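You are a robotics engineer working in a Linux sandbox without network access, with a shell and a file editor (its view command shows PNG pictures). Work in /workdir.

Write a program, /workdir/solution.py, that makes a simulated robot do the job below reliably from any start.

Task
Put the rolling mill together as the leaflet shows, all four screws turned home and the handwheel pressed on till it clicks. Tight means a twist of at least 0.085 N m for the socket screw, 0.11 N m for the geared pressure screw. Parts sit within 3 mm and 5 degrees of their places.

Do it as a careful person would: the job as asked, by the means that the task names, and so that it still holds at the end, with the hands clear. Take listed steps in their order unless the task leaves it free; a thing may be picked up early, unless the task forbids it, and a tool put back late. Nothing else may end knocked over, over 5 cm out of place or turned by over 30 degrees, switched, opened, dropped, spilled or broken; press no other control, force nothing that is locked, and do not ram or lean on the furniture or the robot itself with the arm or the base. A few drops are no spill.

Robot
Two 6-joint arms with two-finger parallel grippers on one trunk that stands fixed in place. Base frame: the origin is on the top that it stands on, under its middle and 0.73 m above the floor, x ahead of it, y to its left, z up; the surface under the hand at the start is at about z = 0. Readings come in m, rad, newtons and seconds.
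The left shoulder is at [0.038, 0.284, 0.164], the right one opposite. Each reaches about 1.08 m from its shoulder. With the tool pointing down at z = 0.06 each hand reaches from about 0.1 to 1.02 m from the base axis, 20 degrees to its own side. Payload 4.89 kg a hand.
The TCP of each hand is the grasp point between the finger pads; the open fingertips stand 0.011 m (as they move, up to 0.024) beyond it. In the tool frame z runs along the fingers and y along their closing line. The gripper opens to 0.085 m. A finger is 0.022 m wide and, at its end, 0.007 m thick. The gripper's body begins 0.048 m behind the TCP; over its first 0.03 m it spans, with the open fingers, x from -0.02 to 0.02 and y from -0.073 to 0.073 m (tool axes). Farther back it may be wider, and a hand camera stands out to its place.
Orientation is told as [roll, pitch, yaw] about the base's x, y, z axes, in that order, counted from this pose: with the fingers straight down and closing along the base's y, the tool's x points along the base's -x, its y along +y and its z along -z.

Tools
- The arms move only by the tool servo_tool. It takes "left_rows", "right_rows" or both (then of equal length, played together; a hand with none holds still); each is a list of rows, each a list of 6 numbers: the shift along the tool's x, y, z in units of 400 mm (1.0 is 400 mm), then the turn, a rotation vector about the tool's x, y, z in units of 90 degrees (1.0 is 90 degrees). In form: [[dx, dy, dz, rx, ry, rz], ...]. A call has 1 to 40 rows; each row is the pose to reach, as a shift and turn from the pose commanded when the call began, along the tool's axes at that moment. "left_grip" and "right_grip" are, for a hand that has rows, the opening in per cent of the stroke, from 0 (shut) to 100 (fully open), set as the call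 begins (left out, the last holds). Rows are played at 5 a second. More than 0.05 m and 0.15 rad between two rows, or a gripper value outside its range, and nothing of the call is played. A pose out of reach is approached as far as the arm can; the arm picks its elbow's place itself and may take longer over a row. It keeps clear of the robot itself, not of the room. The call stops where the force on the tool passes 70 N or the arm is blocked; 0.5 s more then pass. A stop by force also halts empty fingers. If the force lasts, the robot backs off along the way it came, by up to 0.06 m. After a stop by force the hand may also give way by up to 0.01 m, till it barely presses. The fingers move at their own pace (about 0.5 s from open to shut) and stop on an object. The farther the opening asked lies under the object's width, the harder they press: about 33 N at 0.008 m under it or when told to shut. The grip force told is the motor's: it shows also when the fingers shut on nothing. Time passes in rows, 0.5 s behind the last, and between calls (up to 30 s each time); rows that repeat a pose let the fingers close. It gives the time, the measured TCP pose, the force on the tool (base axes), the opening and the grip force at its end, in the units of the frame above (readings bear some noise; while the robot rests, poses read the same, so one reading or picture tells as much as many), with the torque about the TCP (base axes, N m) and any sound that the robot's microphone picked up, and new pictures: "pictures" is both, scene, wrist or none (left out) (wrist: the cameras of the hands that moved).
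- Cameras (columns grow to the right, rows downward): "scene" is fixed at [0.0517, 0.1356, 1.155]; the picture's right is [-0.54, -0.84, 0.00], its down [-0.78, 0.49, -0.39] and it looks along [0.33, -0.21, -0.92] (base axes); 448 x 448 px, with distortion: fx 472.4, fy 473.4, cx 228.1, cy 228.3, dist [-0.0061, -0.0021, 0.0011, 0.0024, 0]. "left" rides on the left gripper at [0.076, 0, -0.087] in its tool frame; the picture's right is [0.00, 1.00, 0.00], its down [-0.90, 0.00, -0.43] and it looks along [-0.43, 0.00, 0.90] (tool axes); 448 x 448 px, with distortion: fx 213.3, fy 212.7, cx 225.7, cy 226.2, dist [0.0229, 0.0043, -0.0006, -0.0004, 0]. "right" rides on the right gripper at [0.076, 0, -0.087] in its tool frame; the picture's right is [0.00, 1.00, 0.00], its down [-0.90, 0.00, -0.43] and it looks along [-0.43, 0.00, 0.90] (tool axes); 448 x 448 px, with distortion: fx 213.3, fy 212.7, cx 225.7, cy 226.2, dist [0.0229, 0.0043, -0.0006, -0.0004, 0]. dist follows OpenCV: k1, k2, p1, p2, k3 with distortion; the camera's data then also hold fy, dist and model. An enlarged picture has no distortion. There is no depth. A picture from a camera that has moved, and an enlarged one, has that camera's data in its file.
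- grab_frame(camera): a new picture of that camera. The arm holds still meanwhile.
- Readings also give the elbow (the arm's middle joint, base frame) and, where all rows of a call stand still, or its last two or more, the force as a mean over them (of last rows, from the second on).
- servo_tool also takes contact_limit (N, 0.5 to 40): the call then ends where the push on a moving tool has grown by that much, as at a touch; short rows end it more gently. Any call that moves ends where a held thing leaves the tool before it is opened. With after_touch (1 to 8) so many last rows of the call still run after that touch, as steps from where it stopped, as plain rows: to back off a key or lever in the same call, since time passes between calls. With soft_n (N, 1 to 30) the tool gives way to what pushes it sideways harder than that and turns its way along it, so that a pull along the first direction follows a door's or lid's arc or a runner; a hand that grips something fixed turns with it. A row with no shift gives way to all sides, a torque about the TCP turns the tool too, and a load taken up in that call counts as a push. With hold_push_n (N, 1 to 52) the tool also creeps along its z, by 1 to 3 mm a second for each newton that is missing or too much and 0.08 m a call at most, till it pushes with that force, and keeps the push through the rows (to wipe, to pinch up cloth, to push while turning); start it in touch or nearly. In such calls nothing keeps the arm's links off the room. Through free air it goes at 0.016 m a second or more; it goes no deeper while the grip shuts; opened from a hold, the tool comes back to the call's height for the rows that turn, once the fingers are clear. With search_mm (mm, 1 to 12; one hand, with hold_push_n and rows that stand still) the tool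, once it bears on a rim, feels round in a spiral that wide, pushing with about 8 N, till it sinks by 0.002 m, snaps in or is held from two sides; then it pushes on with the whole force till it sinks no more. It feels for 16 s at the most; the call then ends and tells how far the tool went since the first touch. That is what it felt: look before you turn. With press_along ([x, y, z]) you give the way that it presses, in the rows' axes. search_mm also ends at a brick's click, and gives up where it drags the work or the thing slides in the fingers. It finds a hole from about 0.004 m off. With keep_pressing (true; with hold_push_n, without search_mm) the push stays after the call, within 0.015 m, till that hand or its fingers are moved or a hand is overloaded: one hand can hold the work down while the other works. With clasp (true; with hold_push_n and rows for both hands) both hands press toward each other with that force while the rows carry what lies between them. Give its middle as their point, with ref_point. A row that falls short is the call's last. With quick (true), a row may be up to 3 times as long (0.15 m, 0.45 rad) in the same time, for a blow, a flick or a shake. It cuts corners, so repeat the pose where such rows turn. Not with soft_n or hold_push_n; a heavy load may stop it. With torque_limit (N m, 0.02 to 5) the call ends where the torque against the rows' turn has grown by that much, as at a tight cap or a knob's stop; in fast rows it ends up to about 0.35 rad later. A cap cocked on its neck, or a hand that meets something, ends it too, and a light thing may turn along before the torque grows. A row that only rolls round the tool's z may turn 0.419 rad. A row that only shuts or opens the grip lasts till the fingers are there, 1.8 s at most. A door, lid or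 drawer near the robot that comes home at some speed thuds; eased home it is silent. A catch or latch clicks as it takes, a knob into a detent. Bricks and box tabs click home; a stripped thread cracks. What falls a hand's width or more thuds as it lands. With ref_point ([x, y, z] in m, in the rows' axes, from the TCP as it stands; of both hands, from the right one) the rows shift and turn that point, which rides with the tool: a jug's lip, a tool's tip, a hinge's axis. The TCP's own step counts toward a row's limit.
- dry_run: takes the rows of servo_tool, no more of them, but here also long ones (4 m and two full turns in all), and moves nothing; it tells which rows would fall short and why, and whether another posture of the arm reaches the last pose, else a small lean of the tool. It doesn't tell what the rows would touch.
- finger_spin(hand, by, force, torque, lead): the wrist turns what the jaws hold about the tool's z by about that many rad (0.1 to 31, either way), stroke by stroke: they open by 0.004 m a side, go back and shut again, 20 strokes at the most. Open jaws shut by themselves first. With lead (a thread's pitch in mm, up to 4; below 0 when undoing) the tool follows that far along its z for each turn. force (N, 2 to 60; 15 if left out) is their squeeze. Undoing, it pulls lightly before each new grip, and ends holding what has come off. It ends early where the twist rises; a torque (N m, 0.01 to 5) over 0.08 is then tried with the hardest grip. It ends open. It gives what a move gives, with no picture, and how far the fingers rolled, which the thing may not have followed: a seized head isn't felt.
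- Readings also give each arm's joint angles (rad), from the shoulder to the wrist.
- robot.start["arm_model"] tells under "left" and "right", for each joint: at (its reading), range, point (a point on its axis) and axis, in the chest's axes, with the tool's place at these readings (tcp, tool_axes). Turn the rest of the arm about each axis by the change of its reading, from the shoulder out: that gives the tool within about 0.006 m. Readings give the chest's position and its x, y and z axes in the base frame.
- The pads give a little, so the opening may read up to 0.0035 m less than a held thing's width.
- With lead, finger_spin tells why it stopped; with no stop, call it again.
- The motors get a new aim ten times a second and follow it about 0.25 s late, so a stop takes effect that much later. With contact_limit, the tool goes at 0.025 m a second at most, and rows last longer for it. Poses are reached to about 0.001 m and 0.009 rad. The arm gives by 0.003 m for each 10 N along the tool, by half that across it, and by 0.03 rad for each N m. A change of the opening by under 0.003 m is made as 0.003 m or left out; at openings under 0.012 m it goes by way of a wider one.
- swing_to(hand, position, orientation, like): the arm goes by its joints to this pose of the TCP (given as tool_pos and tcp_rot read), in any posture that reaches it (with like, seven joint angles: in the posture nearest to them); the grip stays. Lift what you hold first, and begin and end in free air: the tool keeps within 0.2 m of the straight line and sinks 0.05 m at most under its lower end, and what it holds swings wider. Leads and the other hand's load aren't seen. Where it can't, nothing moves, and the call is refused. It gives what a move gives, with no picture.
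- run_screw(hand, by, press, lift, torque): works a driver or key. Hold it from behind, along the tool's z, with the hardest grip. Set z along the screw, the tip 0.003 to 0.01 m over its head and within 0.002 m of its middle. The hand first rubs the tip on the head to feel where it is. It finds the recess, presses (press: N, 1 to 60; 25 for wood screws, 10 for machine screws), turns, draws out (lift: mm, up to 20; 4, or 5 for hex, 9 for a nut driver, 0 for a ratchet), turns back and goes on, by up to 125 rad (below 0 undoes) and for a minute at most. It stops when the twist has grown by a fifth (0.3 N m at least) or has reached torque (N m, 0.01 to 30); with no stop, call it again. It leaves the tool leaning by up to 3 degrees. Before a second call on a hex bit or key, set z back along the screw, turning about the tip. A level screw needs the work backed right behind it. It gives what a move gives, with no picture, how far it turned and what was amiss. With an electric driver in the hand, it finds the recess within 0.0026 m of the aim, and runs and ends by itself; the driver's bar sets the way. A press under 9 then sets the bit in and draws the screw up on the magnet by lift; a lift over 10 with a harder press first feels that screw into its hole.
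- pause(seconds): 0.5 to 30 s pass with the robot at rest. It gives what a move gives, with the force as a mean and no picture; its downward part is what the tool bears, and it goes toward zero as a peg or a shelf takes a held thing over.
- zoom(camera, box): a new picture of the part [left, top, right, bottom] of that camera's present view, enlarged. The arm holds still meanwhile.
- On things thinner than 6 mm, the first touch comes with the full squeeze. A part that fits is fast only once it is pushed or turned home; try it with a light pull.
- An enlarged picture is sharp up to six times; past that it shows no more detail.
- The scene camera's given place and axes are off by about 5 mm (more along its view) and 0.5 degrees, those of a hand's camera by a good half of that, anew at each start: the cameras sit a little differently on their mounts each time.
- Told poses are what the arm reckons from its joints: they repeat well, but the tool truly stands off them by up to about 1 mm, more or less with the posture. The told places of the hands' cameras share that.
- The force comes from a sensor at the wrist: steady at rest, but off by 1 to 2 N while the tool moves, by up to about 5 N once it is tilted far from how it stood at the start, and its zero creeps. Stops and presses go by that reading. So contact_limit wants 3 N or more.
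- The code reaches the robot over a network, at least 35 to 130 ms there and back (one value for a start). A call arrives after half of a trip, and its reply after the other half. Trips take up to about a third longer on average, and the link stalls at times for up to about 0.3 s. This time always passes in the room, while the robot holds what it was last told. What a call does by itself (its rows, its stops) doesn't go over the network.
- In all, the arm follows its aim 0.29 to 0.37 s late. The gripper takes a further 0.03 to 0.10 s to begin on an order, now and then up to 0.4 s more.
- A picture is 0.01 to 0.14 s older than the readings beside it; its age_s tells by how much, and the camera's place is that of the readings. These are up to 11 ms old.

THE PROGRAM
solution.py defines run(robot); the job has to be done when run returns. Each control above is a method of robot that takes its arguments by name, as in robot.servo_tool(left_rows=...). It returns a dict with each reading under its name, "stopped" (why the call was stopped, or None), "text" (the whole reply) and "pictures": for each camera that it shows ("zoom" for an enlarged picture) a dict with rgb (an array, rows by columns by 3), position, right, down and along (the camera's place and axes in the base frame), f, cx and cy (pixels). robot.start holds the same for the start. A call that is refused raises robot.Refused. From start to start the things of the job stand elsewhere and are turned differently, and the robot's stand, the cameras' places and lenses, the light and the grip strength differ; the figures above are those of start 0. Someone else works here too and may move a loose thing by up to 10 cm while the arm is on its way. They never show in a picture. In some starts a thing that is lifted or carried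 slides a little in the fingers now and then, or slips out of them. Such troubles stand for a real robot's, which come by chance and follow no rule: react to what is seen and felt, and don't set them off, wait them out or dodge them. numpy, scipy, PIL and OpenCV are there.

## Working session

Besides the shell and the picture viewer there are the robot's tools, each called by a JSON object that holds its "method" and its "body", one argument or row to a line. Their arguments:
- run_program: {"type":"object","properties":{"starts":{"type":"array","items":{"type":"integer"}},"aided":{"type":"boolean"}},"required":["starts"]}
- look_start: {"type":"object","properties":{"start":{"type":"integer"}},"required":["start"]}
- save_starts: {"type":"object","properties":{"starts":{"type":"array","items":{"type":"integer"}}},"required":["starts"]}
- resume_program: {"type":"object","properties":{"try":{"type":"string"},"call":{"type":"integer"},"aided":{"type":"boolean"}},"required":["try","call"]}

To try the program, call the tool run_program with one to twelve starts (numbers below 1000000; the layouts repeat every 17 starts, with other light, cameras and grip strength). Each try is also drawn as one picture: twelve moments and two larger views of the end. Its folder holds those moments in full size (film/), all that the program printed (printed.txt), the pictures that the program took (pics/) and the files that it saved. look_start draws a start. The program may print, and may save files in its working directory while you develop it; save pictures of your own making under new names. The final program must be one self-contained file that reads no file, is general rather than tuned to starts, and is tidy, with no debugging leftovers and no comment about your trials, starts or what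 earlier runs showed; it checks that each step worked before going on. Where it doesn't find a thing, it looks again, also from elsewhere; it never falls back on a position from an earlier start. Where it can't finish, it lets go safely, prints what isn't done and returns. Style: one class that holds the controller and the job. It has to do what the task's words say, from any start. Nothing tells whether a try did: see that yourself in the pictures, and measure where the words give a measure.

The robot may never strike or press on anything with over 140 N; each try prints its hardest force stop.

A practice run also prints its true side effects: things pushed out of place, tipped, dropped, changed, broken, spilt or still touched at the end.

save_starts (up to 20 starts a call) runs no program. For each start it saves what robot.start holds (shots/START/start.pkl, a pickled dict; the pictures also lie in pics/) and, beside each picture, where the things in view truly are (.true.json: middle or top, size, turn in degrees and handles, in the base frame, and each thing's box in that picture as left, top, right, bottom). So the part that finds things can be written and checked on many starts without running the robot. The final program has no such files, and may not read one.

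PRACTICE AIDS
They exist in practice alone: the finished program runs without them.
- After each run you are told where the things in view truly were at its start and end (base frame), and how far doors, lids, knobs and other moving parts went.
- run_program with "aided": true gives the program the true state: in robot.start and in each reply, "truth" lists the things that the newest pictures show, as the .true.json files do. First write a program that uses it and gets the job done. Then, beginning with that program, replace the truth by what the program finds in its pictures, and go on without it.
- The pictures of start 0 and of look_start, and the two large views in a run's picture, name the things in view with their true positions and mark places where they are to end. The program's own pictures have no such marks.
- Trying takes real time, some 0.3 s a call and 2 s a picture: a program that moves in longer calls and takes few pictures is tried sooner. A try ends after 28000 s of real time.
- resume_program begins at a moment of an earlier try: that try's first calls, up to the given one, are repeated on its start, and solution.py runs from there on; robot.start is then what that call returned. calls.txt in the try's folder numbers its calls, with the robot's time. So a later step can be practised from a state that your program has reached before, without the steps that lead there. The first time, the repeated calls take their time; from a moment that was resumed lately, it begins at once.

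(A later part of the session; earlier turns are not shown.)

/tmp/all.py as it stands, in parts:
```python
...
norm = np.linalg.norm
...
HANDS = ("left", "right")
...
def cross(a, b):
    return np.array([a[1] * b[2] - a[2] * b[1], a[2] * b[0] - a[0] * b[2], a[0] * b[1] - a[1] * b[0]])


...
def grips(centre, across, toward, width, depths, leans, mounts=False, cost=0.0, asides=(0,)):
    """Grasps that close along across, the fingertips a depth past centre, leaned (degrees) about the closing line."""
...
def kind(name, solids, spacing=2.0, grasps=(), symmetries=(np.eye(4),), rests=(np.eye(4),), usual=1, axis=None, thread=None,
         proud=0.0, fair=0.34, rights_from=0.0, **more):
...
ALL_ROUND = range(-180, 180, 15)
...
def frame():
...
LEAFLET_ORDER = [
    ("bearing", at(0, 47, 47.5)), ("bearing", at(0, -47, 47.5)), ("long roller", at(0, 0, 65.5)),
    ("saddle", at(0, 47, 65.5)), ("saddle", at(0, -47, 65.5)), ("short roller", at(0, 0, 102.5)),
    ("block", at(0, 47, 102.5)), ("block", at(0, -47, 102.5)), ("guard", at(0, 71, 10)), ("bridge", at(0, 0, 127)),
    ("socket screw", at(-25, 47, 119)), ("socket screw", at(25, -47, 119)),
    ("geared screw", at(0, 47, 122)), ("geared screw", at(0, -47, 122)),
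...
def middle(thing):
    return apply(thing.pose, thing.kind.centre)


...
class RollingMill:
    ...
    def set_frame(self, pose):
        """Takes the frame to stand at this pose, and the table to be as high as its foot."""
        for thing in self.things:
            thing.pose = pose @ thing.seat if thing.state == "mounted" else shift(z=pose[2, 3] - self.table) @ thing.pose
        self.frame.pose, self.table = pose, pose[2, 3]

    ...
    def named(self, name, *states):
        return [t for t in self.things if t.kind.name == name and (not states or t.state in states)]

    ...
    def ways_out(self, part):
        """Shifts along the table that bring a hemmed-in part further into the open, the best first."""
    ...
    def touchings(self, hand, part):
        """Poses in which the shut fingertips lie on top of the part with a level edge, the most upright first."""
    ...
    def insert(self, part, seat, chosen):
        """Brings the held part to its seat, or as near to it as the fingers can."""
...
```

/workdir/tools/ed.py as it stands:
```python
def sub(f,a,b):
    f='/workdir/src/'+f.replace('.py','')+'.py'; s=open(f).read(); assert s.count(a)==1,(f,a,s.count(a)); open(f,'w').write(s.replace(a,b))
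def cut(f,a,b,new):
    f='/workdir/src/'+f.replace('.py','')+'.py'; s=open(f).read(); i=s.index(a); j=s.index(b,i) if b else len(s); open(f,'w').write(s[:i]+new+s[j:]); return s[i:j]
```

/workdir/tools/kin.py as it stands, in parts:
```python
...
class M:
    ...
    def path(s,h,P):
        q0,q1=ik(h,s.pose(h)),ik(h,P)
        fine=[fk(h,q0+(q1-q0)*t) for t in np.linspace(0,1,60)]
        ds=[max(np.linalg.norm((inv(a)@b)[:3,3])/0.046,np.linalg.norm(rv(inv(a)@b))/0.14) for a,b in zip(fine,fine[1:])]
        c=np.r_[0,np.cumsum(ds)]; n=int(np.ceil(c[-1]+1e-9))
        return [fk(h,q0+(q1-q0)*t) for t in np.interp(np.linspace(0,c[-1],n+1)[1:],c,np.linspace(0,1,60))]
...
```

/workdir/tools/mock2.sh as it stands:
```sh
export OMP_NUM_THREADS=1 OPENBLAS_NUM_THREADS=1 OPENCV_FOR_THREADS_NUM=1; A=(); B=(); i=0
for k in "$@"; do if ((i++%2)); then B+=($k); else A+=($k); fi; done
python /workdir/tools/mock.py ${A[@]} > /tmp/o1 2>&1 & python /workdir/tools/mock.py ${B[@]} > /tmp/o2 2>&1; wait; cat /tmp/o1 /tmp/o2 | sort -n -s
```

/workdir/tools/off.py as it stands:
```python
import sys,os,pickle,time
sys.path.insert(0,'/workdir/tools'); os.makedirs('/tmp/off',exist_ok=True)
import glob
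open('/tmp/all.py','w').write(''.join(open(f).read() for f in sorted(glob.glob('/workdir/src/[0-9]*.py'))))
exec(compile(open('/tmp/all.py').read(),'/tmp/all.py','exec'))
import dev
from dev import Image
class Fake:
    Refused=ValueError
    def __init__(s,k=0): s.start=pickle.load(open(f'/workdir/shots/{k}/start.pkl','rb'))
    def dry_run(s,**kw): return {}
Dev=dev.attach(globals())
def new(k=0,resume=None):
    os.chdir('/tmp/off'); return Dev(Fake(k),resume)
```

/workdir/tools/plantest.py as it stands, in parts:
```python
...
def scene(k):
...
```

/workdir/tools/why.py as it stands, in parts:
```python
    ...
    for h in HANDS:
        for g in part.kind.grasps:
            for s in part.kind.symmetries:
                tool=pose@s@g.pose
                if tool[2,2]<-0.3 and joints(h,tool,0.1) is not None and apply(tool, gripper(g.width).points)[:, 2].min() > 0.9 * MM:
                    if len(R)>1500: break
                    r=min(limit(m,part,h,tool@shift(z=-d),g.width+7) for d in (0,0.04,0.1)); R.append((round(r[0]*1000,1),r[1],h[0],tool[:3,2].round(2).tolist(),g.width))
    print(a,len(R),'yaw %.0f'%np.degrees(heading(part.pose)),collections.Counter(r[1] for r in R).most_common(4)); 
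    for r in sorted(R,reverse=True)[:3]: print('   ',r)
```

View /workdir/runs/035_start15/pics/000_left.png

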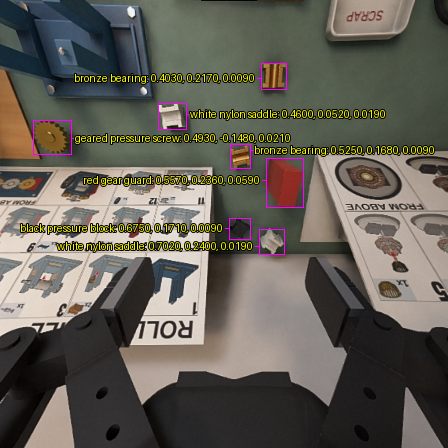

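```bash
cd /workdir && sed -n 1,291p src/30_parts.py
```

```text
# ---------------------------------------------------------------- the mill and what stands around it (mm)

X, Y, Z = np.eye(3)
SIDE_ON = turn("x", PI / 2)
ALONG_Y = turn("x", -PI / 2)


def at(x, y, z):
    return shift(x * MM, y * MM, z * MM)


def spins(axis, count):
    return [turn(axis, 2 * PI * k / count) for k in range(count)]


def grips(centre, across, toward, width, depths, leans, mounts=False, cost=0.0, asides=(0,)):
    """Grasps that close along across, the fingertips a depth past centre, leaned (degrees) about the closing line."""
    found = []
    for lean, (rank, depth), aside, sign in itertools.product(leans, enumerate(depths), asides, (1, -1)):
        z = apply(twist([0, 0, 0, *across * np.radians(lean)]), toward)
        pose = at(*centre + z * (depth - fingertip(width)) + aside * cross(across, z))
        pose[:3, :3] = np.column_stack([cross(sign * across, z), sign * across, z])
        found.append(Record(pose=pose, width=width, mounts=mounts,
                            cost=cost + 0.4 * rank + abs(aside) / 10 + mounts * abs(lean) / 30))
    return found


def grounded(solids, pose):
    """The pose raised or lowered till the solids just stand on z = 0."""
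    return shift(z=-apply(pose, edges_of(solids)[:, :3])[:, 2].min()) @ pose


def kind(name, solids, spacing=2.0, grasps=(), symmetries=(np.eye(4),), rests=(np.eye(4),), usual=1, axis=None, thread=None,
         proud=0.0, fair=0.34, rights_from=0.0, **more):
    bulk = body(solids, 6)
    low, high = bulk.points.min(0), bulk.points.max(0)
    rests = [grounded(solids, rest) for rest in rests]
    grasps = sorted(grasps, key=lambda grasp: grasp.cost)
    largest = sorted(solids, key=lambda s: -np.ptp(s.a, axis=0).prod() * (s.z1 - s.z0))
    tones = list(dict.fromkeys(s.tone for s in largest if s.tone not in ("mixed", "air")))
    main = largest[0].pose @ shift(*(largest[0].a.min(0) + largest[0].a.max(0)) / 2, (largest[0].z0 + largest[0].z1) / 2)
    pivot = shift(*main[:3, 3])
    flips = [pivot @ turn(axis, PI) @ inv(pivot) for axis in "xyz"]
    return Record(name=name, flips=flips, solids=solids, shape=model(solids, spacing), bulk=bulk, centre=(low + high) / 2,
                  radius=norm(bulk.points - (low + high) / 2, axis=1).max(), grasps=grasps, symmetries=symmetries,
                  rests=rests, usual=usual, axis=axis, thread=thread, proud=proud, fair=fair, rights_from=rights_from,
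                  tones=tones, **more)


ALL_ROUND = range(-180, 180, 15)
OFF_CENTRE = (0, -7, 7)
UPSIDE_DOWN = turn("y", PI)
ON_SIX_SIDES = [np.eye(4), turn("y", PI / 2), turn("x", PI / 2), UPSIDE_DOWN]


def slider(name, height, top, bottom, tone, hold, **more):
    """One of the flanged blocks that slide between the posts; its grooves run along y."""
    arc = circle(7.4, n=16)[:9]

    def outline(half):
        return [(-half, 0), *(arc[::-1] if bottom else []), (half, 0),
                (half, height), *(arc * [1, -1] + [0, height] if top else []), (-half, height)]

    solids = [prism(outline(13), -9.6, 9.6, tone, SIDE_ON), prism(outline(17), 9.6, 15.5, tone, SIDE_ON),
              prism(outline(17), -15.5, -9.6, tone, SIDE_ON)]
    middle = Z * height / 2
    grasps = grips(Z * height, Y, -Z, 31, [hold], [0], True) + grips(middle, Y, -Z, 31, [4, 0, -4], ALL_ROUND)
    grasps += grips(middle + 10 * Y, X, -Z, 34, [4, 0, -4], ALL_ROUND, cost=1.0)
    flips = [np.eye(4)] + [at(0, 0, height) @ turn("x", PI)] * (top and bottom)
    return kind(name, solids, 1.5, grasps, [s @ f for s in spins("z", 2) for f in flips],
                ON_SIX_SIDES[:3 if top and bottom else 4], **more)


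def roller(name, stub, **more):
    solids = [rod(18, -30, 30, "steel", ALONG_Y), rod(7, -66, 65, "steel", ALONG_Y),
              rod(19.5, 65, 77, "black", ALONG_Y)] + [rod(6, -87, -66, "steel", ALONG_Y)] * stub
    grasps = grips(0 * Z, X, -Z, 36, [10, 7], [0], True) + grips(0 * Z, X, -Z, 36, [7], [-45, -30, -15, 15, 30, 45])
    return kind(name, solids, 2.5, grasps, spins("y", 24), axis="y", **more)


def guard():
    solids = [prism([(27, -13), (27, 13), (-27, 13), (-27, -13), (-24.3, -13), (-24.3, 10.3), (24.3, 10.3),
                     (24.3, -13)], 0, 115.3, "red"), box(-27, 27, -13, 13, 115.3, 118, "red")]
    grasps = grips(118 * Z, X, -Z, 54, [22], [0], True) + grips(118 * Z, X, -Z, 54, [12], [0], True, 0.8)
    for height in (104, 80, 14):
        grasps += grips(height * Z + 3 * Y, X, -Z, 54, [6, 2], ALL_ROUND, cost=abs(height - 100) / 60)
    for x, height in itertools.product((-20, 20), (109, 12)):
        grasps += grips(x * X + height * Z, Y, -Z, 26, [9], ALL_ROUND, cost=0.7)
    rests = [np.eye(4)] + [turn(axis, angle) for axis in "xy" for angle in (PI / 2, -PI / 2)] + [UPSIDE_DOWN]
    return kind("guard", solids, 3.0, grasps, rests=rests, entry=113, free=126, drop=0)


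def bridge():
    solids = [box(-16, 16, -38, 38, 0, 12, "blue"), rod(8, 12, 24, "steel"), rod(4, 24, 40, "steel")]
    for y in (-47, 47):
        holes = [circle(3.4, -25, y, 16), circle(4.2, 0, y, 16), circle(3.4, 25, y, 16)]
        solids.append(box(-36, 36, y - 9, y + 9, 0, 12, "blue", holes=holes))
    grasps = grips(6 * Z, X, -Z, 32, [4, 2], [0], True) + grips(6 * Z, X, -Z, 32, [-1, -3], [-45, -30, -15, 15, 30, 45])
    grasps += grips(19 * Z, Y, -Z, 16, [5, 2], range(-60, 61, 15), cost=0.7)
    grasps += grips(19 * Z, X, -Z, 16, [5], [-30, 0, 30], cost=0.7)
    for x in (-27, 27):
        grasps += grips(x * X + 47 * Y + 6 * Z, Y, -Z, 18, [6, 3], ALL_ROUND, cost=1.5, asides=OFF_CENTRE)
    rests = [np.eye(4), turn("y", PI / 2), turn("y", np.radians(139)), turn("x", np.radians(152)), turn("x", PI / 2)]
    return kind("bridge", solids, 2.0, grasps, spins("z", 2), rests, entry=9, free=9, drop=0)


def socket_screw():
    solids = [rod(3, 0.8, 20, "dark"), rod(5, 20, 26, "dark"), rod(2.3, 0, 0.8, "dark")]
    grasps = []
    for lean, along in ((30, 21.6), (45, 23.3), (60, 26.0), (75, 29.0)):
        corner = np.array([-1.45 - 0.1 * along, 0, along])
        grasps += grips(corner + 11 * apply(turn("y", np.radians(lean)), X), Y, -Z, 10, [0], [lean], True)
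    grasps += grips(23 * Z, Y, -X, 10, [4.1, 2.9, 1.7], [-6])
    for along, side, lean in itertools.product((2, 6, 11, 16, 21, 25), (1, -1), (0, 15, 30, 45)):
        middle_held = along + side * min(11, 1.5 / np.tan(np.radians(lean + 1)))
        if 2 < middle_held < 25:
            depths = [2 + 0.1 * along, 1 + 0.07 * along][:1 + (along > 10)]
            grasps += grips(along * Z, Y, -X, 10, depths, [side * lean - 6], cost=lean / 20 + abs(middle_held - 22) / 15, asides=[10.5 * side])
    for aside, (swivel, slant) in itertools.product(range(-10, 11, 2), [(0, -0.4), (0, 0.25)]
                                                    + [(s, -0.1) for s in np.radians(range(-60, 61, 15))]):
        x, y, z = (turn("y", slant) @ turn("x", swivel))[:3, :3].T
        if abs(aside + 13 * y[2]) < 11.5 and abs(aside - 13 * y[2]) < 12:
            grasps += grips(13 * Z + aside * y, z, -x, 26, [3.1, 2], [0], cost=2.5 + abs(aside) / 10 + 3 * abs(slant + 0.1))
    grasps += grips(6 * Z, Y, Z, 6, [2], [-45, 45], cost=2.0, asides=OFF_CENTRE)
    return kind("socket screw", solids, 0.8, grasps, spins("z", 24), [turn("y", np.radians(-84)), UPSIDE_DOWN], 1, "z",
                entry=20, free=20, drop=14.5, proud=5.2, fair=0.28,
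                thread=Record(pitch=1.0, width=10, tips=21.3, twist=0.095, beyond=0.3))


def geared_screw():
    solids = [rod(4, 0, 30, "steel"), prism(cog(20, 21.6, 24.6, 4, 2), 30, 40, "brass"), rod(8, 40, 42, "brass")]
    grasps = grips(35 * Z, Y, -Z, 45, [5], [0, -15, 15, -30, 30, -45, 45, -60, 60], True)
    grasps += grips(35 * Z, Y, -Z, 45, [3], range(-180, 180, 30), cost=1.0, asides=OFF_CENTRE)
    grasps += grips(12 * Z, Y, Z, 8, [4], [-75, -60, -45, 45, 60, 75], cost=0.5, asides=OFF_CENTRE)
    rests = [np.eye(4), turn("y", np.radians(57)), turn("y", PI / 2), UPSIDE_DOWN]
    return kind("geared screw", solids, 1.5, grasps, spins("z", 24), rests, 2, "z",
                entry=17, free=17, drop=0, proud=8.0, thread=Record(pitch=1.25, width=45, tips=32, twist=0.16, beyond=0.0))


def tee():
    solids = [prism(cog(20, 21.6, 24.6, 4, 2), 0, 10, "steel", turn("z", 0.095)), rod(8.5, 10, 42, "steel"),
              rod(3.5, -35, 35, "steel", at(0, 0, 35) @ ALONG_Y)]
    grasps = grips(30 * Z, X, -Z, 17, [10], [0, -15, 15, -30, 30], True) + grips(30 * Z, X, -Z, 17, [6], [-45, 45, -60, 60])
    for angle in np.radians([-50, -25, 25, 50]):
        across = np.array([np.cos(angle), np.sin(angle), 0])
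        grasps += grips(5 * Z, across, -Z, 45, [3], [0], cost=1.0) + grips(5 * Z, across, -Z, 45, [-2], [-30, -15, 15, 30], cost=1.5)
    grasps += grips(5 * Z, Y, -Z, 45, [4, 2], ALL_ROUND, cost=1.0, asides=OFF_CENTRE)
    grasps += grips(35 * Z, Y, -Z, 70, [6], range(-75, 76, 15), cost=1.5, asides=OFF_CENTRE)
    rests = [np.eye(4), turn("y", np.radians(114)), UPSIDE_DOWN]
    return kind("tee", solids, 1.5, grasps, spins("z", 2), rests, entry=16, free=16, drop=0, rights_from=0.55)


def wheel():
    solids = [prism(circle(47, n=48), -6, 6, "black", ALONG_Y, [circle(37, n=48)]),
              rod(12, -6, 14, "black", ALONG_Y, holes=[circle(6, n=16)])]
    grasps = grips(42 * Z, Y, -Z, 12, [10], [0, -30, 30, -45, 45, -60, 60, -75, 75], True)
    for side, lean in itertools.product((Y, -Y), (-1, 1)):
        grasps += grips(42 * X, X, side, 10, [3.5], [45 * lean], True, 2.0, [7.5 * lean])
    rests = [np.eye(4), SIDE_ON, ALONG_Y]
    return kind("wheel", solids, 2.5, grasps, spins("y", 24), rests, axis="y", entry=21, free=21, drop=4, proud=4.0)


def frame():
    solids = [box(-55, 55, -70, 100, 0, 10, "blue"), box(-30, 30, -38.3, 38.3, 10, 33, "blue"),
              box(-33.3, 33.3, 85, 90, 10, 14, "blue")]
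    for s in (-1, 1):
        solids += [box(-35.7, 35.7, s * 38.3, s * 55.7, 10, 47.5, "blue"), box(s * 28.3, s * 33.3, 55.7, 85, 10, 14, "blue"),
                   box(s * 13.7, s * 35.7, s * 38.3, s * 55.7, 47.5, 127, "blue"), rod(3, 127, 135, "steel", x=s * 25, y=s * 47),
                   box(-s * 13.7, -s * 35.7, s * 38.3, s * 55.7, 47.5, 127, "blue", holes=[circle(3, -s * 25, s * 47, 16)])]
    return kind("frame", solids, 2.5)


def bridged_frame():
    lifted = [Record(**vars(s) | dict(pose=at(0, 0, 127) @ s.pose, back=s.back @ at(0, 0, -127))) for s in bridge().solids]
    return kind("bridged frame", frame().solids + lifted, 2.0)


def roller_rest():
    solids = [box(-66, 66, -99, 91, 0, 6, "wood")]
    for y in (-47, 47):
        solids += [box(-55, 55, y - 5, y + 5, 6, 24, "wood")]
        solids += [box(x - 4, x + 4, y - 5, y + 5, 24, 32, "wood") for x in (-48, -24, 24, 48)]
    return kind("rest", solids, 4.0)


def board():
    solids = [box(-232, 54, -186, 77, 0, 6, "wood"), box(-105, -83, -75.5, 49.5, 6, 27, "wood"),
              box(-218, -192, -168.5, -82.5, 6, 18, "wood"), box(-208, -168, 37, 43, 6, 13, "wood"),
              box(-208, -168, -23, -17, 6, 13, "wood"), box(-17, 13, -156, -126, 6, 47, "wood"),
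              box(-30, 30, -13, -7, 6, 24, "wood"), box(-30, 30, 7, 13, 6, 24, "wood"),
              box(-10, 6, -169, -113, 108, 124, "yellow"), rod(3, 47, 108, "mixed", x=-2, y=-141)]
    return kind("board", solids, 5.0)


def leaflet():
    sheet = kind("leaflet", [box(0, 4, -211, 211, 0, 303, "mixed", turn("y", 0.51))], 10.0)
    sheet.bulk = body([box(0, 130, -211, 211, 0, 303, "mixed", turn("y", 0.51))], 10)
    return sheet


def clutter(length, breadth):
    """Room to keep clear of around a thing that has no part in the job."""
    return kind("clutter", [box(-length / 2, length / 2, -breadth / 2, breadth / 2, 0, 32, "mixed"),
                            box(-length / 4, length / 4, -breadth / 4, breadth / 4, 32, 105, "air")], 20.0)


KINDS = {k.name: k for k in (
    slider("bearing", 18, True, False, "bronze", 10, entry=79.5, free=89, drop=20),
    slider("saddle", 37, True, True, "white", 12, entry=61.5, free=71, drop=0),
    slider("block", 18, False, True, "black", 8, entry=24.5, free=34, drop=14),
    roller("long roller", True, entry=18, free=91, drop=0), roller("short roller", False, entry=18, free=54, drop=0),
    guard(), bridge(), socket_screw(), geared_screw(), tee(), wheel(),
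    frame(), bridged_frame(), roller_rest(), board(), leaflet())}

LEAFLET_ORDER = [
    ("bearing", at(0, 47, 47.5)), ("bearing", at(0, -47, 47.5)), ("long roller", at(0, 0, 65.5)),
    ("saddle", at(0, 47, 65.5)), ("saddle", at(0, -47, 65.5)), ("short roller", at(0, 0, 102.5)),
    ("block", at(0, 47, 102.5)), ("block", at(0, -47, 102.5)), ("guard", at(0, 71, 10)), ("bridge", at(0, 0, 127)),
    ("socket screw", at(-25, 47, 119)), ("socket screw", at(25, -47, 119)),
    ("geared screw", at(0, 47, 122)), ("geared screw", at(0, -47, 122)),
    ("tee", at(0, 0, 151)), ("wheel", at(0, -80, 65.5))]

NEEDED = collections.Counter(name for name, _ in LEAFLET_ORDER)

TRUNK = body([rod(55, 0, 100, "black"), box(-45, 45, -100, 100, 100, 170, "black"), rod(35, 170, 900, "black")]
             + [rod(radius, 0, top, "black", x=60, y=y) for y in (-420, 420) for radius, top in ((77, 20), (64, 245))], 20)


def middle(thing):
    return apply(thing.pose, thing.kind.centre)


def levelled(part_kind, pose):
    """A round part's pose, turned about its axis so that one of the other axes lies level."""
    up = pose[2, :3]
    if part_kind.axis is None or abs(up["xyz".index(part_kind.axis)]) > 0.999:
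        return pose
    return pose @ (turn("z", np.arctan2(up[1], up[0])) if part_kind.axis == "z" else turn("y", np.arctan2(up[0], up[2])))


def phases(part_kind):
    """Turns that are worth trying when a gear's teeth are to be laid on a picture."""
    steps = {"geared screw": (0, 1, 2), "tee": (0, -3, -2, -1, 1, 2, 3)}.get(part_kind.name, (0,))
    return [turn("z", k * PI / 30) for k in steps]


def settled(part_kind, pose, support):
    """The pose laid exactly in one of the thing's rests at this height, if it nearly is so; else None."""
    for rest, symmetry in itertools.product(part_kind.rests, part_kind.symmetries):
        now = levelled(part_kind, pose) @ symmetry
        lean = cross(now[:3, :3] @ rest[2, :3], Z)
        if norm(lean) < 0.03 + 1.2 * MM / part_kind.radius and now[2, :3] @ rest[2, :3] > 0:
            pivot = shift(*apply(pose, part_kind.centre))
            flat = pivot @ twist([0, 0, 0, *lean]) @ inv(pivot)
            height = (flat @ now)[2, 3] - rest[2, 3] - support
            if abs(height) < 3 * MM:
                return shift(z=-height) @ flat @ pose
    return None


def holds_at(part_kind, rest, grasps):
    """By grasp, the cheapest way to set a thing down in this rest: a little over it or leaning, where the hand needs that."""
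    holds, leans = {}, (0.0, part_kind.rights_from)[:1 + (part_kind.rights_from > 0 and rest[2, 2] > 0.99)]
    for (k, grasp), symmetry, lean in itertools.product(enumerate(grasps), part_kind.symmetries, leans):
        pose = grounded(part_kind.solids, turn("y", lean)) if lean else rest
        tool = pose @ symmetry @ grasp.pose
        if tool[2, 2] < -0.4:
            lift = max(0.0, 1 - apply(tool, gripper(grasp.width).points)[:, 2].min() / MM)
            cost = grasp.cost + 3 * (1 + tool[2, 2]) + (lift > 0) + lift / 3 + 2 * lean
            if lift < 8 and (k not in holds or cost < holds[k].cost):
                holds[k] = Record(cost=cost, grasp=grasp, exact=lift + lean == 0, offset=inv(rest) @ at(0, 0, lift) @ pose)
    return holds


@functools.cache
def stations(name):
    """A kind's rests with the ways to set it down in them, sorted by the regrasps needed to mount it from there."""
    part_kind, found, level = KINDS[name], [], 0
    grasps = [grasp for grasp in part_kind.grasps if grasp.mounts or fits_round(part_kind, grasp)]
    waiting = [(rest, holds_at(part_kind, rest, grasps)) for rest in part_kind.rests]
    reached = {k for k, grasp in enumerate(grasps) if grasp.mounts}
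    while near := [(rest, holds) for rest, holds in waiting if any(holds[k].exact for k in reached & set(holds))]:
        found += [Record(level=level, rest=rest, holds=sorted(holds.values(), key=lambda h: h.cost)) for rest, holds in near]
        waiting = [(rest, holds) for rest, holds in waiting if not any(rest is other for other, _ in near)]
        reached, level = reached.union(*(holds for _, holds in near)), level + 1
    return found


def fits_round(part_kind, grasp):
    """Whether the open fingers and the palm keep clear of the thing itself."""
    return gap(gather([(gripper(min(grasp.width + 8, 85)), grasp.pose)]), part_kind.bulk, MM) > 0
```

```bash
cd /workdir && cat tools/det.py | head -30; cat tools/base0.py | head -30; cat src/20_arm.py
```

```text
exec(open('/workdir/tools/surv.py').read())
def stock(k):
    P,T=cached(k); m=RollingMill(Fake(0)); m.take_stock(P); return m,P,T
def overlay(m,p,things=None):
    im=p.rgb.copy()
    for t in things or m.things:
        if t.kind.name=='clutter': p.covers=[]
        else: m.cover(t,[p])
        i=showing(t.kind.shape,t.pose,p)
        for x,y in project(p,apply(t.pose,t.kind.shape.points[i])): cv2.circle(im,(int(x*16),int(y*16)),11,(255,0,255),-1,cv2.LINE_AA,4)
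    return im
def nearest(T,n,pose):
    c=apply(pose,KINDS[n].centre); L=[(np.linalg.norm(np.array(t['centre'])-c),t) for t in T if NAMES.get(t['name'])==n]
    return min(L,key=lambda x:x[0]) if L else (9,None)
import numpy as np, time, pickle
from scipy.spatial.transform import Rotation as Rot
R0=np.diag([-1.,1,-1])
def rpy2R(r): return Rot.from_euler('xyz',r).as_matrix()@R0
def R2rpy(R): return Rot.from_matrix(R@R0).as_euler('xyz')
CAM=np.array([0.076,0,-0.087]); CAM_AL=np.array([-0.43,0,0.903])
class B:
    def __init__(s,robot):
        s.r=robot; s.last=robot.start; s.cmd={}; s.st={}
        s.upd(robot.start)
        for h in('left','right'): s.cmd[h]=s.pose(h)
    def upd(s,r):
        s.st.update({k:v for k,v in r.items() if k not in('pictures',)}); return r
    def pose(s,h): return np.array(s.st[h+'_tool_pos'],float),rpy2R(s.st[h+'_tcp_rot'])
    def go(s,h,p,R,step=0.03,astep=0.12,**kw):
        while True:
            p0,Ra=s.cmd[h]
            d=Ra.T@(np.array(p)-p0); w=Rot.from_matrix(Ra.T@R).as_rotvec()
            n=int(max(1,np.ceil(np.linalg.norm(d)/step),np.ceil(np.linalg.norm(w)/astep)))
            m=min(n,40)
            rows=[list(map(float,np.r_[d*k/n/0.4,w*k/n/(np.pi/2)])) for k in range(1,m+1)]
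            r=s.upd(s.r.servo_tool(**{h+'_rows':rows},**kw))
            s.cmd[h]=(p0+Ra@d*m/n,Ra@Rot.from_rotvec(w*m/n).as_matrix())
            if r['stopped']:
                print('STOP',r['stopped']); s.cmd[h]=s.pose(h); return r
            if m==n: return r
    def view_pose(s,target,dist,yaw,tilt,off=0.0):
        """camera looks at target; line of sight tilted from vertical by tilt, heading yaw"""
        ca=np.arctan2(0.43,0.903)+off
        R=Rot.from_euler('z',yaw).as_matrix()@Rot.from_euler('y',-(tilt-ca)).as_matrix()@R0
# ---------------------------------------------------------------- the arms

HANDS = ("left", "right")
MIRROR = {"left": np.eye(4), "right": np.diag([1.0, -1.0, 1.0, 1.0])}
SHOULDER = np.array([0.06, 0.42, 0.164])
UPPER_ARM, FOREARM, WRIST_OFFSET, WRIST, HAND = 0.425, 0.392, 0.134, 0.1, 0.242
JOINT_LOW = np.array([-2.967, -1.658, 0.035, -1.152, -2.967, -3.054])
JOINT_HIGH = np.array([2.967, 1.955, 2.862, 4.765, 2.967, 3.054])
ARM_RADIUS = 0.047
ROW_UNITS = np.array([0.4] * 3 + [PI / 2] * 3)
RESOLUTION = np.array([0.0006] * 3 + [0.005] * 3)
CAMERA = np.array([0.076, 0.0, -0.087])
UP = np.array([0.0, 0.0, 1.0])


def cross(a, b):
    return np.array([a[1] * b[2] - a[2] * b[1], a[2] * b[0] - a[0] * b[2], a[0] * b[1] - a[1] * b[0]])


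def joints(hand, tool, margin=0.0):
    """Joint angles for a tool pose with the elbow up, or None where there are none."""
    tool = MIRROR[hand] @ tool @ MIRROR[hand]
    x, z = tool[:3, 0], tool[:3, 2]
    wrist = tool[:3, 3] - HAND * z - SHOULDER
    radius = np.hypot(wrist[0], wrist[1])
    if radius < WRIST_OFFSET + 0.03:
        return None
    pan = -np.arctan2(wrist[1], wrist[0]) - np.arcsin(WRIST_OFFSET / radius)
    out, side = np.array([np.cos(pan), -np.sin(pan), 0.0]), np.array([np.sin(pan), np.cos(pan), 0.0])
    link = cross(z, side)
    if norm(link) < 0.25:
        return None
    link /= norm(link)
    far, high = (wrist - WRIST * link) @ out, wrist[2] - WRIST * link[2]
    bend = (far ** 2 + high ** 2 - UPPER_ARM ** 2 - FOREARM ** 2) / (2 * UPPER_ARM * FOREARM)
    if abs(bend) > 1:
        return None
    elbow = np.arccos(bend)
    lift = np.arctan2(far, high) - np.arctan2(FOREARM * np.sin(elbow), UPPER_ARM + FOREARM * bend)
    pitch = (lift + elbow + PI / 2 - np.arctan2(link @ out, link[2]) - JOINT_LOW[3]) % (2 * PI) + JOINT_LOW[3]
    q = np.array([pan, lift, elbow, pitch, np.arccos(-z @ side), np.arctan2(cross(link, x) @ z, -link @ x)])
    slack = margin * np.array([1, 1, 2, 1, 1, 1])
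    return q if (q > JOINT_LOW + slack).all() and (q < JOINT_HIGH - margin).all() else None


def posture(hand, q):
    """The tool's pose at these joint angles, and points down the middle of the forearm and wrist."""
    out, side = np.array([np.cos(q[0]), -np.sin(q[0]), 0.0]), np.array([np.sin(q[0]), np.cos(q[0]), 0.0])
    upper, fore, link = (np.sin(a) * out + np.cos(a) * UP for a in (q[1], q[1] + q[2], q[1] + q[2] - q[3] + PI / 2))
    z = np.sin(q[4]) * cross(side, link) - np.cos(q[4]) * side
    x = np.sin(q[5]) * cross(z, link) - np.cos(q[5]) * link
    elbow = SHOULDER + UPPER_ARM * upper
    first = elbow + FOREARM * fore
    second = first - WRIST_OFFSET * side
    third = second + WRIST * link
    tool = shift(*third + HAND * z)
    tool[:3, :3] = np.column_stack([x, cross(z, x), z])
    spine = np.vstack([np.linspace(elbow, first, 13), np.linspace(first + 0.02 * side, second, 6),
                       np.linspace(second - 0.02 * link, third, 5), np.linspace(third - 0.02 * z, third + 0.1 * z, 5)])
    return MIRROR[hand] @ tool @ MIRROR[hand], apply(MIRROR[hand], spine)


def limbs(hand, q):
    """Balls that fill the whole arm and its hand."""
    tool, spine = posture(hand, q)
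    shoulder, inward = apply(MIRROR[hand], [SHOULDER, -0.138 * np.array([np.sin(q[0]), np.cos(q[0]), 0.0])])
    upper = np.vstack([np.linspace(shoulder, shoulder + 1.15 * inward, 4), np.linspace(shoulder, spine[0], 11) + inward,
                       np.linspace(spine[0] + 1.1 * inward, spine[0], 4)])
    palm = apply(tool, [(0, 0, -0.1), (0, 0.035, -0.05), (0, -0.035, -0.05), (0.06, 0, -0.1), (0, 0, -0.02)])
    return Record(spine=spine, centres=np.vstack([upper, spine, palm]),
                  radii=np.r_[np.full(len(upper), 0.06), np.full(len(spine) + len(palm), 0.045)])


def between(a, b):
    """The room between two sets of balls."""
    return (cdist(a.centres, b.centres) - a.radii[:, None] - b.radii).min()


def own_room(hand, balls, points):
    """How much nearer the wrist and these points of the gripper may come to their own arm."""
    off, foot = cdist(balls.centres, points).min(1), points[points[:, 2] < 0.12, :2] - (MIRROR[hand][:3, :3] @ SHOULDER)[:2]
    return min(off[:4].min() - 0.085, off[4:15].min() - 0.072, off[19:32].min() - 0.058,
               cdist(balls.centres[:4], balls.spine[13:]).min() - 0.145, norm(foot, axis=1).min(initial=1.0) - 0.09)


def upper_arm(hand, tool):
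    """The base, the shoulder and the upper arm, which may stand in the camera's way: pairs of solids and their pose."""
    q, side = joints(hand, tool), MIRROR[hand][1, 1]
    base = shift(*SHOULDER * [1, side, 1])
    placed = [([rod(76, -164, -145, "black"), rod(62, -145, 75, "black")], base)]
    if q is not None:
        link = [rod(62, 0, 215, "black", turn("x", side * PI / 2)), rod(56, 0, 480, "black", y=-side * 138)]
        placed.append((link, base @ turn("z", -side * q[0]) @ turn("y", q[1])))
    return placed


def fingertip(width):
    """How far the fingertips stand beyond the TCP at this opening (both in mm)."""
    return 24 - 13 * ((width / 2 - 4) / 38.5) ** 2


def jaws(width, grow=0.0):
    """The palm and the fingers at this opening."""
    half, tip = width / 2, fingertip(width)
    span = max(62, half + 31)
    extents = [(-20, 20, -span, span, -95, -48)]
    for s in (1, -1):
        extents += [(-11, 11, *sorted((s * half, s * (half + 7.5))), tip - 6, tip),
                    (-11, 11, *sorted((s * half, s * (half + 13.5))), tip - 38, tip - 6),
                    (-19, 19, *sorted((s * half, s * (half + 30))), tip - 55, tip - 38),
                    (-20, 20, *sorted((s * 13, s * (half + 31))), -48, min(tip - 50, -30))]
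    return [box(*np.add(e, [-grow, grow] * 3), "black") for e in extents]


@functools.cache
def gripper(width):
    """The whole hand with its camera, for telling distances."""
    return body(jaws(width) + [box(-30, 30, -40, 40, -100, -78, "black"), rod(40, -150, -95, "black"),
                               box(-59, -30, -18, 18, -120, -78, "black"), box(30, 62, -18, 18, -125, -98, "black"),
                               box(60, 100, -18, 18, -118, -79, "black")], 7)


def spaced(poses, metres, radians):
    """Evenly spread poses along a dense path, no further apart than given; the first is left out."""
    steps = np.array([untwist(inv(a) @ b) for a, b in zip(poses, poses[1:])])
    run = np.r_[0, np.cumsum(np.maximum(norm(steps[:, :3], axis=1) / metres, norm(steps[:, 3:], axis=1) / radians))]
    marks = np.interp(np.linspace(0, run[-1], int(run[-1]) + 2)[1:], run, np.arange(len(poses)))
    index = np.minimum(marks.astype(int), len(steps) - 1)
    return [poses[i] @ twist(steps[i] * (m - i)) for i, m in zip(index, marks)]


def sweep(hand, start, goal):
    """The tool's path when all joints turn evenly, or None."""
    a, b = joints(hand, start), joints(hand, goal)
    if a is None or b is None:
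        return None
    return [posture(hand, q)[0] for q in np.linspace(a, b, 3 + int(8 * np.abs(b - a).max()))]


def viewpoint(target, distance, yaw, tilt):
    """Tool pose whose camera sees the target, clear of the fingers, from that far and that much off the vertical."""
    tool = turn("z", yaw) @ turn("y", 0.1 - tilt) @ DOWN
    tool[:3, 3] = target - tool[:3, :3] @ (CAMERA + distance * np.array([-np.sin(0.1), 0.0, np.cos(0.1)]))
    return tool


def upright(x, y, z, yaw=0.0):
    return shift(x, y, z) @ turn("z", yaw) @ DOWN
```

```bash
cd /workdir && head -12 tools/surv.py; cat > tools/why3.py <<'E'
__name__='x'; exec(open('/workdir/tools/plantest.py').read())
import collections
for a in sys.argv[1:]:
    k,n,x,y=a.split(':'); m,T=scene(int(k)); part=min((t for t in m.things if t.kind.name.startswith(n)),key=lambda t:norm(middle(t)[:2]*1000-[float(x),float(y)]))
    for name,seat in LEAFLET_ORDER:
        if name==part.kind.name: 
            o=[t for t in m.named(name,'loose') if t is not part]
            if o: o[0].state,o[0].seat='mounted',seat
            break
        p=m.named(name,'loose')[0]; p.state,p.seat='mounted',seat
    m.set_frame(m.frame.pose)
    print(m.wall); print([ (mv*1000).round().tolist() for mv in m.ways_out(part)[:8]])
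    for h in HANDS: print(h,[(t[:3,2].round(2).tolist(),t[:3,0].round(2).tolist()) for t in m.touchings(h,part)[:5]])
E
export OMP_NUM_THREADS=1; python tools/why3.py 15:sad:703:247; grep -h "WALL" runs/*/log.txt
```

```text
exec(open('/workdir/tools/off.py').read())
NAMES={'bronze bearing':'bearing','white nylon saddle':'saddle','black pressure block':'block','long roller':'long roller','short roller':'short roller','red gear guard':'guard','blue bridge':'bridge','geared tee handle':'tee','socket screw':'socket screw','geared pressure screw':'geared screw','black handwheel':'wheel','mill parts board':'board','roller rest':'rest'}
def load(k):
    f=glob.glob(f'/workdir/runs/02[23]_start{k}/log.pkl')[0] if isinstance(k,int) else k
    log=pickle.load(open(f,'rb')); pics=[]; T={}
    for v in log:
        tiles=[]
        for raw,truth in v['tiles']:
            p=picture(raw); p.hand=v['hand']; p.own=[(jaws(v['width'],2.0),v['tool'])]; tiles.append(p)
            for t in truth or []: T[(t['name'],tuple(t['centre']))]=t
        pics.append(from_above(tiles))
    return pics,list(T.values())
0.742999921798706
[[-40.0, 0.0, 0.0], [-37.0, -15.0, 0.0], [-37.0, 15.0, 0.0], [-28.0, -28.0, 0.0], [-28.0, 28.0, 0.0], [-20.0, 0.0, 0.0], [-18.0, -8.0, 0.0], [-65.0, 27.0, 0.0]]
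left [([0.3, 0.17, -0.94], [-0.81, -0.47, -0.34]), ([0.34, -0.0, -0.94], [-0.0, -1.0, 0.0]), ([0.56, 0.32, -0.76], [0.66, 0.38, 0.64]), ([0.56, 0.32, -0.76], [-0.5, 0.87, 0.0]), ([0.56, 0.32, -0.76], [-0.66, -0.38, -0.64])]
right [([0.56, 0.32, -0.76], [-0.5, 0.87, 0.0]), ([0.56, 0.32, -0.76], [-0.66, -0.38, -0.64])]
[227 t408 r1501] WALL False 0.7502697591766645 0.7529998445510864 0.3792507142213435
[215 t336 r1517] WALL False 0.7503541532252131 0.7500000023841857 0.3780510435532012
[218 t343 r1420] WALL False 0.7500559220674707 0.7529998445510864 0.37736343330334665
[238 t370 r1452] WALL False 0.7493774730739272 0.7530000233650207 0.37793390377643793
[161 t278 r1324] WALL False 0.7499898945044013 0.7469999814033508 0.37756440563306415
[269 t416 r1502] WALL False 0.7501521313096784 0.7499998235702514 0.3787628908664583
```

```bash
cd /workdir && head -20 tools/off.py; diff /tmp/src_032/30_parts.py src/30_parts.py | head -80; diff /tmp/src_032/20_arm.py src/20_arm.py
```

```text
import sys,os,pickle,time
sys.path.insert(0,'/workdir/tools'); os.makedirs('/tmp/off',exist_ok=True)
import glob
open('/tmp/all.py','w').write(''.join(open(f).read() for f in sorted(glob.glob('/workdir/src/[0-9]*.py'))))
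exec(compile(open('/tmp/all.py').read(),'/tmp/all.py','exec'))
import dev
from dev import Image
class Fake:
    Refused=ValueError
    def __init__(s,k=0): s.start=pickle.load(open(f'/workdir/shots/{k}/start.pkl','rb'))
    def dry_run(s,**kw): return {}
Dev=dev.attach(globals())
def new(k=0,resume=None):
    os.chdir('/tmp/off'); return Dev(Fake(k),resume)
27a28,32
> def grounded(solids, pose):
>     """The pose raised or lowered till the solids just stand on z = 0."""
>     return shift(z=-apply(pose, edges_of(solids)[:, :3])[:, 2].min()) @ pose
> 
> 
29c34
<          proud=0.0, **more):
---
>          proud=0.0, fair=0.34, rights_from=0.0, **more):
32c37
<     rests = [shift(z=-apply(rest, np.vstack([edges_of(solids)[:, :3]]))[:, 2].min()) @ rest for rest in rests]
---
>     rests = [grounded(solids, rest) for rest in rests]
41c46,47
<                   rests=rests, usual=usual, axis=axis, thread=thread, proud=proud, tones=tones, **more)
---
>                   rests=rests, usual=usual, axis=axis, thread=thread, proud=proud, fair=fair, rights_from=rights_from,
>                   tones=tones, **more)
104,111c110,118
<     for lean in (30, 45, 60, 75):
<         slant = np.radians(lean)
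<         edge = np.array([np.cos(slant), 0, -np.sin(slant)])
<         corner = 3.4 / (np.cos(slant) - 0.1 * np.sin(slant))
<         grasps += grips(19.5 * Z + (11 - min(corner, 20)) * edge, Y, -Z, 10, [0], [lean], True)
<     for (along, width, deepest, cost), lean in itertools.product(
<             [(23, 10, 4.1, 0.0), (16, 10, 3.4, 0.5), (30, 10, 4.8, 0.5), (7, 6, 2.5, 1.0), (0, 6, 1.8, 1.5)], (0, 15, -15, 30, -30)):
<         grasps += grips(along * Z, Y, -X, width, [deepest, deepest - 1.5, deepest - 3][:width // 3], [lean - 6], cost=cost + abs(lean) / 20)
---
>     for lean, along in ((30, 21.6), (45, 23.3), (60, 26.0), (75, 29.0)):
>         corner = np.array([-1.45 - 0.1 * along, 0, along])
>         grasps += grips(corner + 11 * apply(turn("y", np.radians(lean)), X), Y, -Z, 10, [0], [lean], True)
>     grasps += grips(23 * Z, Y, -X, 10, [4.1, 2.9, 1.7], [-6])
>     for along, side, lean in itertools.product((2, 6, 11, 16, 21, 25), (1, -1), (0, 15, 30, 45)):
>         middle_held = along + side * min(11, 1.5 / np.tan(np.radians(lean + 1)))
>         if 2 < middle_held < 25:
>             depths = [2 + 0.1 * along, 1 + 0.07 * along][:1 + (along > 10)]
>             grasps += grips(along * Z, Y, -X, 10, depths, [side * lean - 6], cost=lean / 20 + abs(middle_held - 22) / 15, asides=[10.5 * side])
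113c120
<                                                     + [(s, -0.1) for s in np.radians(range(-30, 31, 10))]):
---
>                                                     + [(s, -0.1) for s in np.radians(range(-60, 61, 15))]):
116c123
<             grasps += grips(13 * Z + aside * y, z, -x, 26, [3.1, 2], [0], cost=1 + abs(aside) / 10 + abs(swivel) + 3 * abs(slant + 0.1))
---
>             grasps += grips(13 * Z + aside * y, z, -x, 26, [3.1, 2], [0], cost=2.5 + abs(aside) / 10 + 3 * abs(slant + 0.1))
119c126,127
<                 entry=20, free=20, drop=8, proud=5.2, thread=Record(pitch=1.0, width=10, tips=21.3, twist=0.095, beyond=0.3))
---
>                 entry=20, free=20, drop=14.5, proud=5.2, fair=0.28,
>                 thread=Record(pitch=1.0, width=10, tips=21.3, twist=0.095, beyond=0.3))
142c150
<     return kind("tee", solids, 1.5, grasps, spins("z", 2), rests, entry=16, free=16, drop=0)
---
>     return kind("tee", solids, 1.5, grasps, spins("z", 2), rests, entry=16, free=16, drop=0, rights_from=0.55)
253,257c261,266
< def holds_at(rest, symmetries, grasps):
<     """By grasp, the cheapest way to hold a thing in this rest, or so many mm over it as the fingers need to clear the table."""
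<     holds = {}
<     for (k, grasp), symmetry in itertools.product(enumerate(grasps), symmetries):
<         tool = rest @ symmetry @ grasp.pose
---
> def holds_at(part_kind, rest, grasps):
>     """By grasp, the cheapest way to set a thing down in this rest: a little over it or leaning, where the hand needs that."""
>     holds, leans = {}, (0.0, part_kind.rights_from)[:1 + (part_kind.rights_from > 0 and rest[2, 2] > 0.99)]
>     for (k, grasp), symmetry, lean in itertools.product(enumerate(grasps), part_kind.symmetries, leans):
>         pose = grounded(part_kind.solids, turn("y", lean)) if lean else rest
>         tool = pose @ symmetry @ grasp.pose
260c269
<             cost = grasp.cost + 3 * (1 + tool[2, 2]) + (lift > 0) + lift / 3
---
>             cost = grasp.cost + 3 * (1 + tool[2, 2]) + (lift > 0) + lift / 3 + 2 * lean
262c271
<                 holds[k] = Record(cost=cost, lift=lift, grasp=grasp)
---
>                 holds[k] = Record(cost=cost, grasp=grasp, exact=lift + lean == 0, offset=inv(rest) @ at(0, 0, lift) @ pose)
271c280
<     waiting = [(rest, holds_at(rest, part_kind.symmetries, grasps)) for rest in part_kind.rests]
---
>     waiting = [(rest, holds_at(part_kind, rest, grasps)) for rest in part_kind.rests]
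```

```bash
cd /workdir && cat > /tmp/w4.py <<'E'
import sys
src=open('/workdir/tools/why.py').read()
src=src.replace("for g in part.kind.grasps:","for g in GR:").replace("for a in sys.argv[1:]:","""
GR=grips(18.5*Z,Y,-Z,31,[4,-4,-10],range(-45,46,5),asides=(0,-7,7))+grips(18.5*Z+10*Y,X,-Z,34,[4,-4,-10],range(-45,46,5),asides=(0,))
for a in sys.argv[1:]:""").replace("if len(R)>1500: break","pass").replace("[:3]: print","[:12]: print").replace("for s in part.kind.symmetries:","for s in part.kind.symmetries[::2]:").replace("for h in HANDS:","for h in HANDS[:1]:")
exec(src)
E
export OMP_NUM_THREADS=1; time python /tmp/w4.py 15:sad:703:247
```

```text
15:sad:703:247 912 yaw 143 [('wall', 294), ('leaflet', 282), ('arm-wall', 268), ('ik', 68)]
    (np.float64(-1.9), 'leaflet', 'l', [0.14, -0.1, -0.98], 31)
    (np.float64(-1.9), 'leaflet', 'l', [0.14, -0.1, -0.98], 31)
    (np.float64(-2.0), 'leaflet', 'l', [0.14, -0.1, -0.98], 31)
    (np.float64(-2.0), 'leaflet', 'l', [0.14, -0.1, -0.98], 31)
    (np.float64(-2.1), 'leaflet', 'l', [0.14, -0.1, -0.98], 31)
    (np.float64(-2.1), 'leaflet', 'l', [0.14, -0.1, -0.98], 31)
    (np.float64(-2.2), 'leaflet', 'l', [0.21, -0.15, -0.97], 31)
    (np.float64(-2.2), 'leaflet', 'l', [0.21, -0.15, -0.97], 31)
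    (np.float64(-2.3), 'wall', 'l', [0.2, 0.27, -0.94], 34)
    (np.float64(-2.3), 'wall', 'l', [0.14, -0.1, -0.98], 31)
    (np.float64(-2.3), 'wall', 'l', [0.14, -0.1, -0.98], 31)
    (np.float64(-2.9), 'wall', 'l', [0.21, -0.15, -0.97], 31)
real	0m9.620s
user	0m9.443s
sys	0m0.148s
```

```bash
cd /workdir && python - <<'E'
import sys; sys.path.insert(0,'tools')
from ed import *
sub('30_parts','''    grasps += grips(middle + 10 * Y, X, -Z, 34, [4, 0, -4], ALL_ROUND, cost=1.0)
''','''    grasps += grips(middle + 10 * Y, X, -Z, 34, [4, 0, -4], ALL_ROUND, cost=1.0)
    for edge, sides in itertools.product(np.vstack([np.eye(3), -np.eye(3)]), ([34, 31, height], [34, -31, -height], [-34, 31, -height])):
        diagonal = sides * (1 - np.abs(edge))
        grasps += grips(middle, diagonal / norm(diagonal), edge, norm(diagonal), [2], range(-45, 46, 15), cost=2.0)
''')
E
python - <<'E'
import numpy as np, itertools
h=18
for edge in np.eye(3):
    print([ (np.array(s)*(1-edge)).tolist() for s in ([34, 31, h], [34, -31, -h], [-34, 31, -h])])
E
```

```text
[[0.0, 31.0, 18.0], [0.0, -31.0, -18.0], [-0.0, 31.0, -18.0]]
[[34.0, 0.0, 18.0], [34.0, -0.0, -18.0], [-34.0, 0.0, -18.0]]
[[34.0, 31.0, 0.0], [34.0, -31.0, -0.0], [-34.0, 31.0, -0.0]]
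```

```bash
cd /workdir && python - <<'E'
import sys; sys.path.insert(0,'tools')
from ed import *
sub('30_parts','''    for edge, sides in itertools.product(np.vstack([np.eye(3), -np.eye(3)]), ([34, 31, height], [34, -31, -height], [-34, 31, -height])):
        diagonal = sides * (1 - np.abs(edge))
        grasps += grips(middle, diagonal / norm(diagonal), edge, norm(diagonal), [2], range(-45, 46, 15), cost=2.0)
''','''    for (a, b), side in itertools.product(itertools.permutations(np.diag([34, 31, height]), 2), (1, -1)):
        diagonal, edge = a + side * b, cross(a / norm(a), b / norm(b))
        grasps += grips(middle, diagonal / norm(diagonal), edge, norm(diagonal), [2], range(-45, 46, 15), cost=2.0)
''')
E
(time bash tools/mock2.sh 15 16 6 7 2 3) 2>&1 | tail -30
```

```text
2 46s t673 bea:l bea:l lon:l sad:l sad:l*l sho:l blo:l blo:l gua:l bri:l soc:l soc:l*l gea:l gea:l tee:r whe:r
3 38s t738 bea:r bea:l*r lon:r sad:r sad:r sho:r blo:r blo:r gua:l bri:l*l soc:l soc:l*l gea:l gea:r tee:l whe:r
6 40s t815 bea:l bea:l*r*r lon:l sad:l sad:r sho:l blo:l blo:r*r gua:r bri:r*r soc:r soc:l*l gea:r gea:r tee:r whe:r
7 34s t755 bea:l bea:l*l lon:l sad:l sad:l sho:l blo:l blo:l*l gua:l*l bri:l soc:r soc:l*r gea:l gea:l tee:r whe:r
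15 45s t836 bea:l bea:l*l*l lon:l sad:l sad:l*l*l sho:l blo:l blo:l*l gua:l bri:r*l soc:r soc:l*r gea:r gea:l tee:r whe:r
16 84s t715 bea:l bea:l*l lon:l sad:l sad:l sho:l blo:l blo:l gua:l bri:l*l soc:l*l soc:<the fingers find no hold on the socket screw>[511, -203, 4] gea:l gea:l tee:r whe:r

real	2m36.706s
user	4m44.556s
sys	0m1.731s
```

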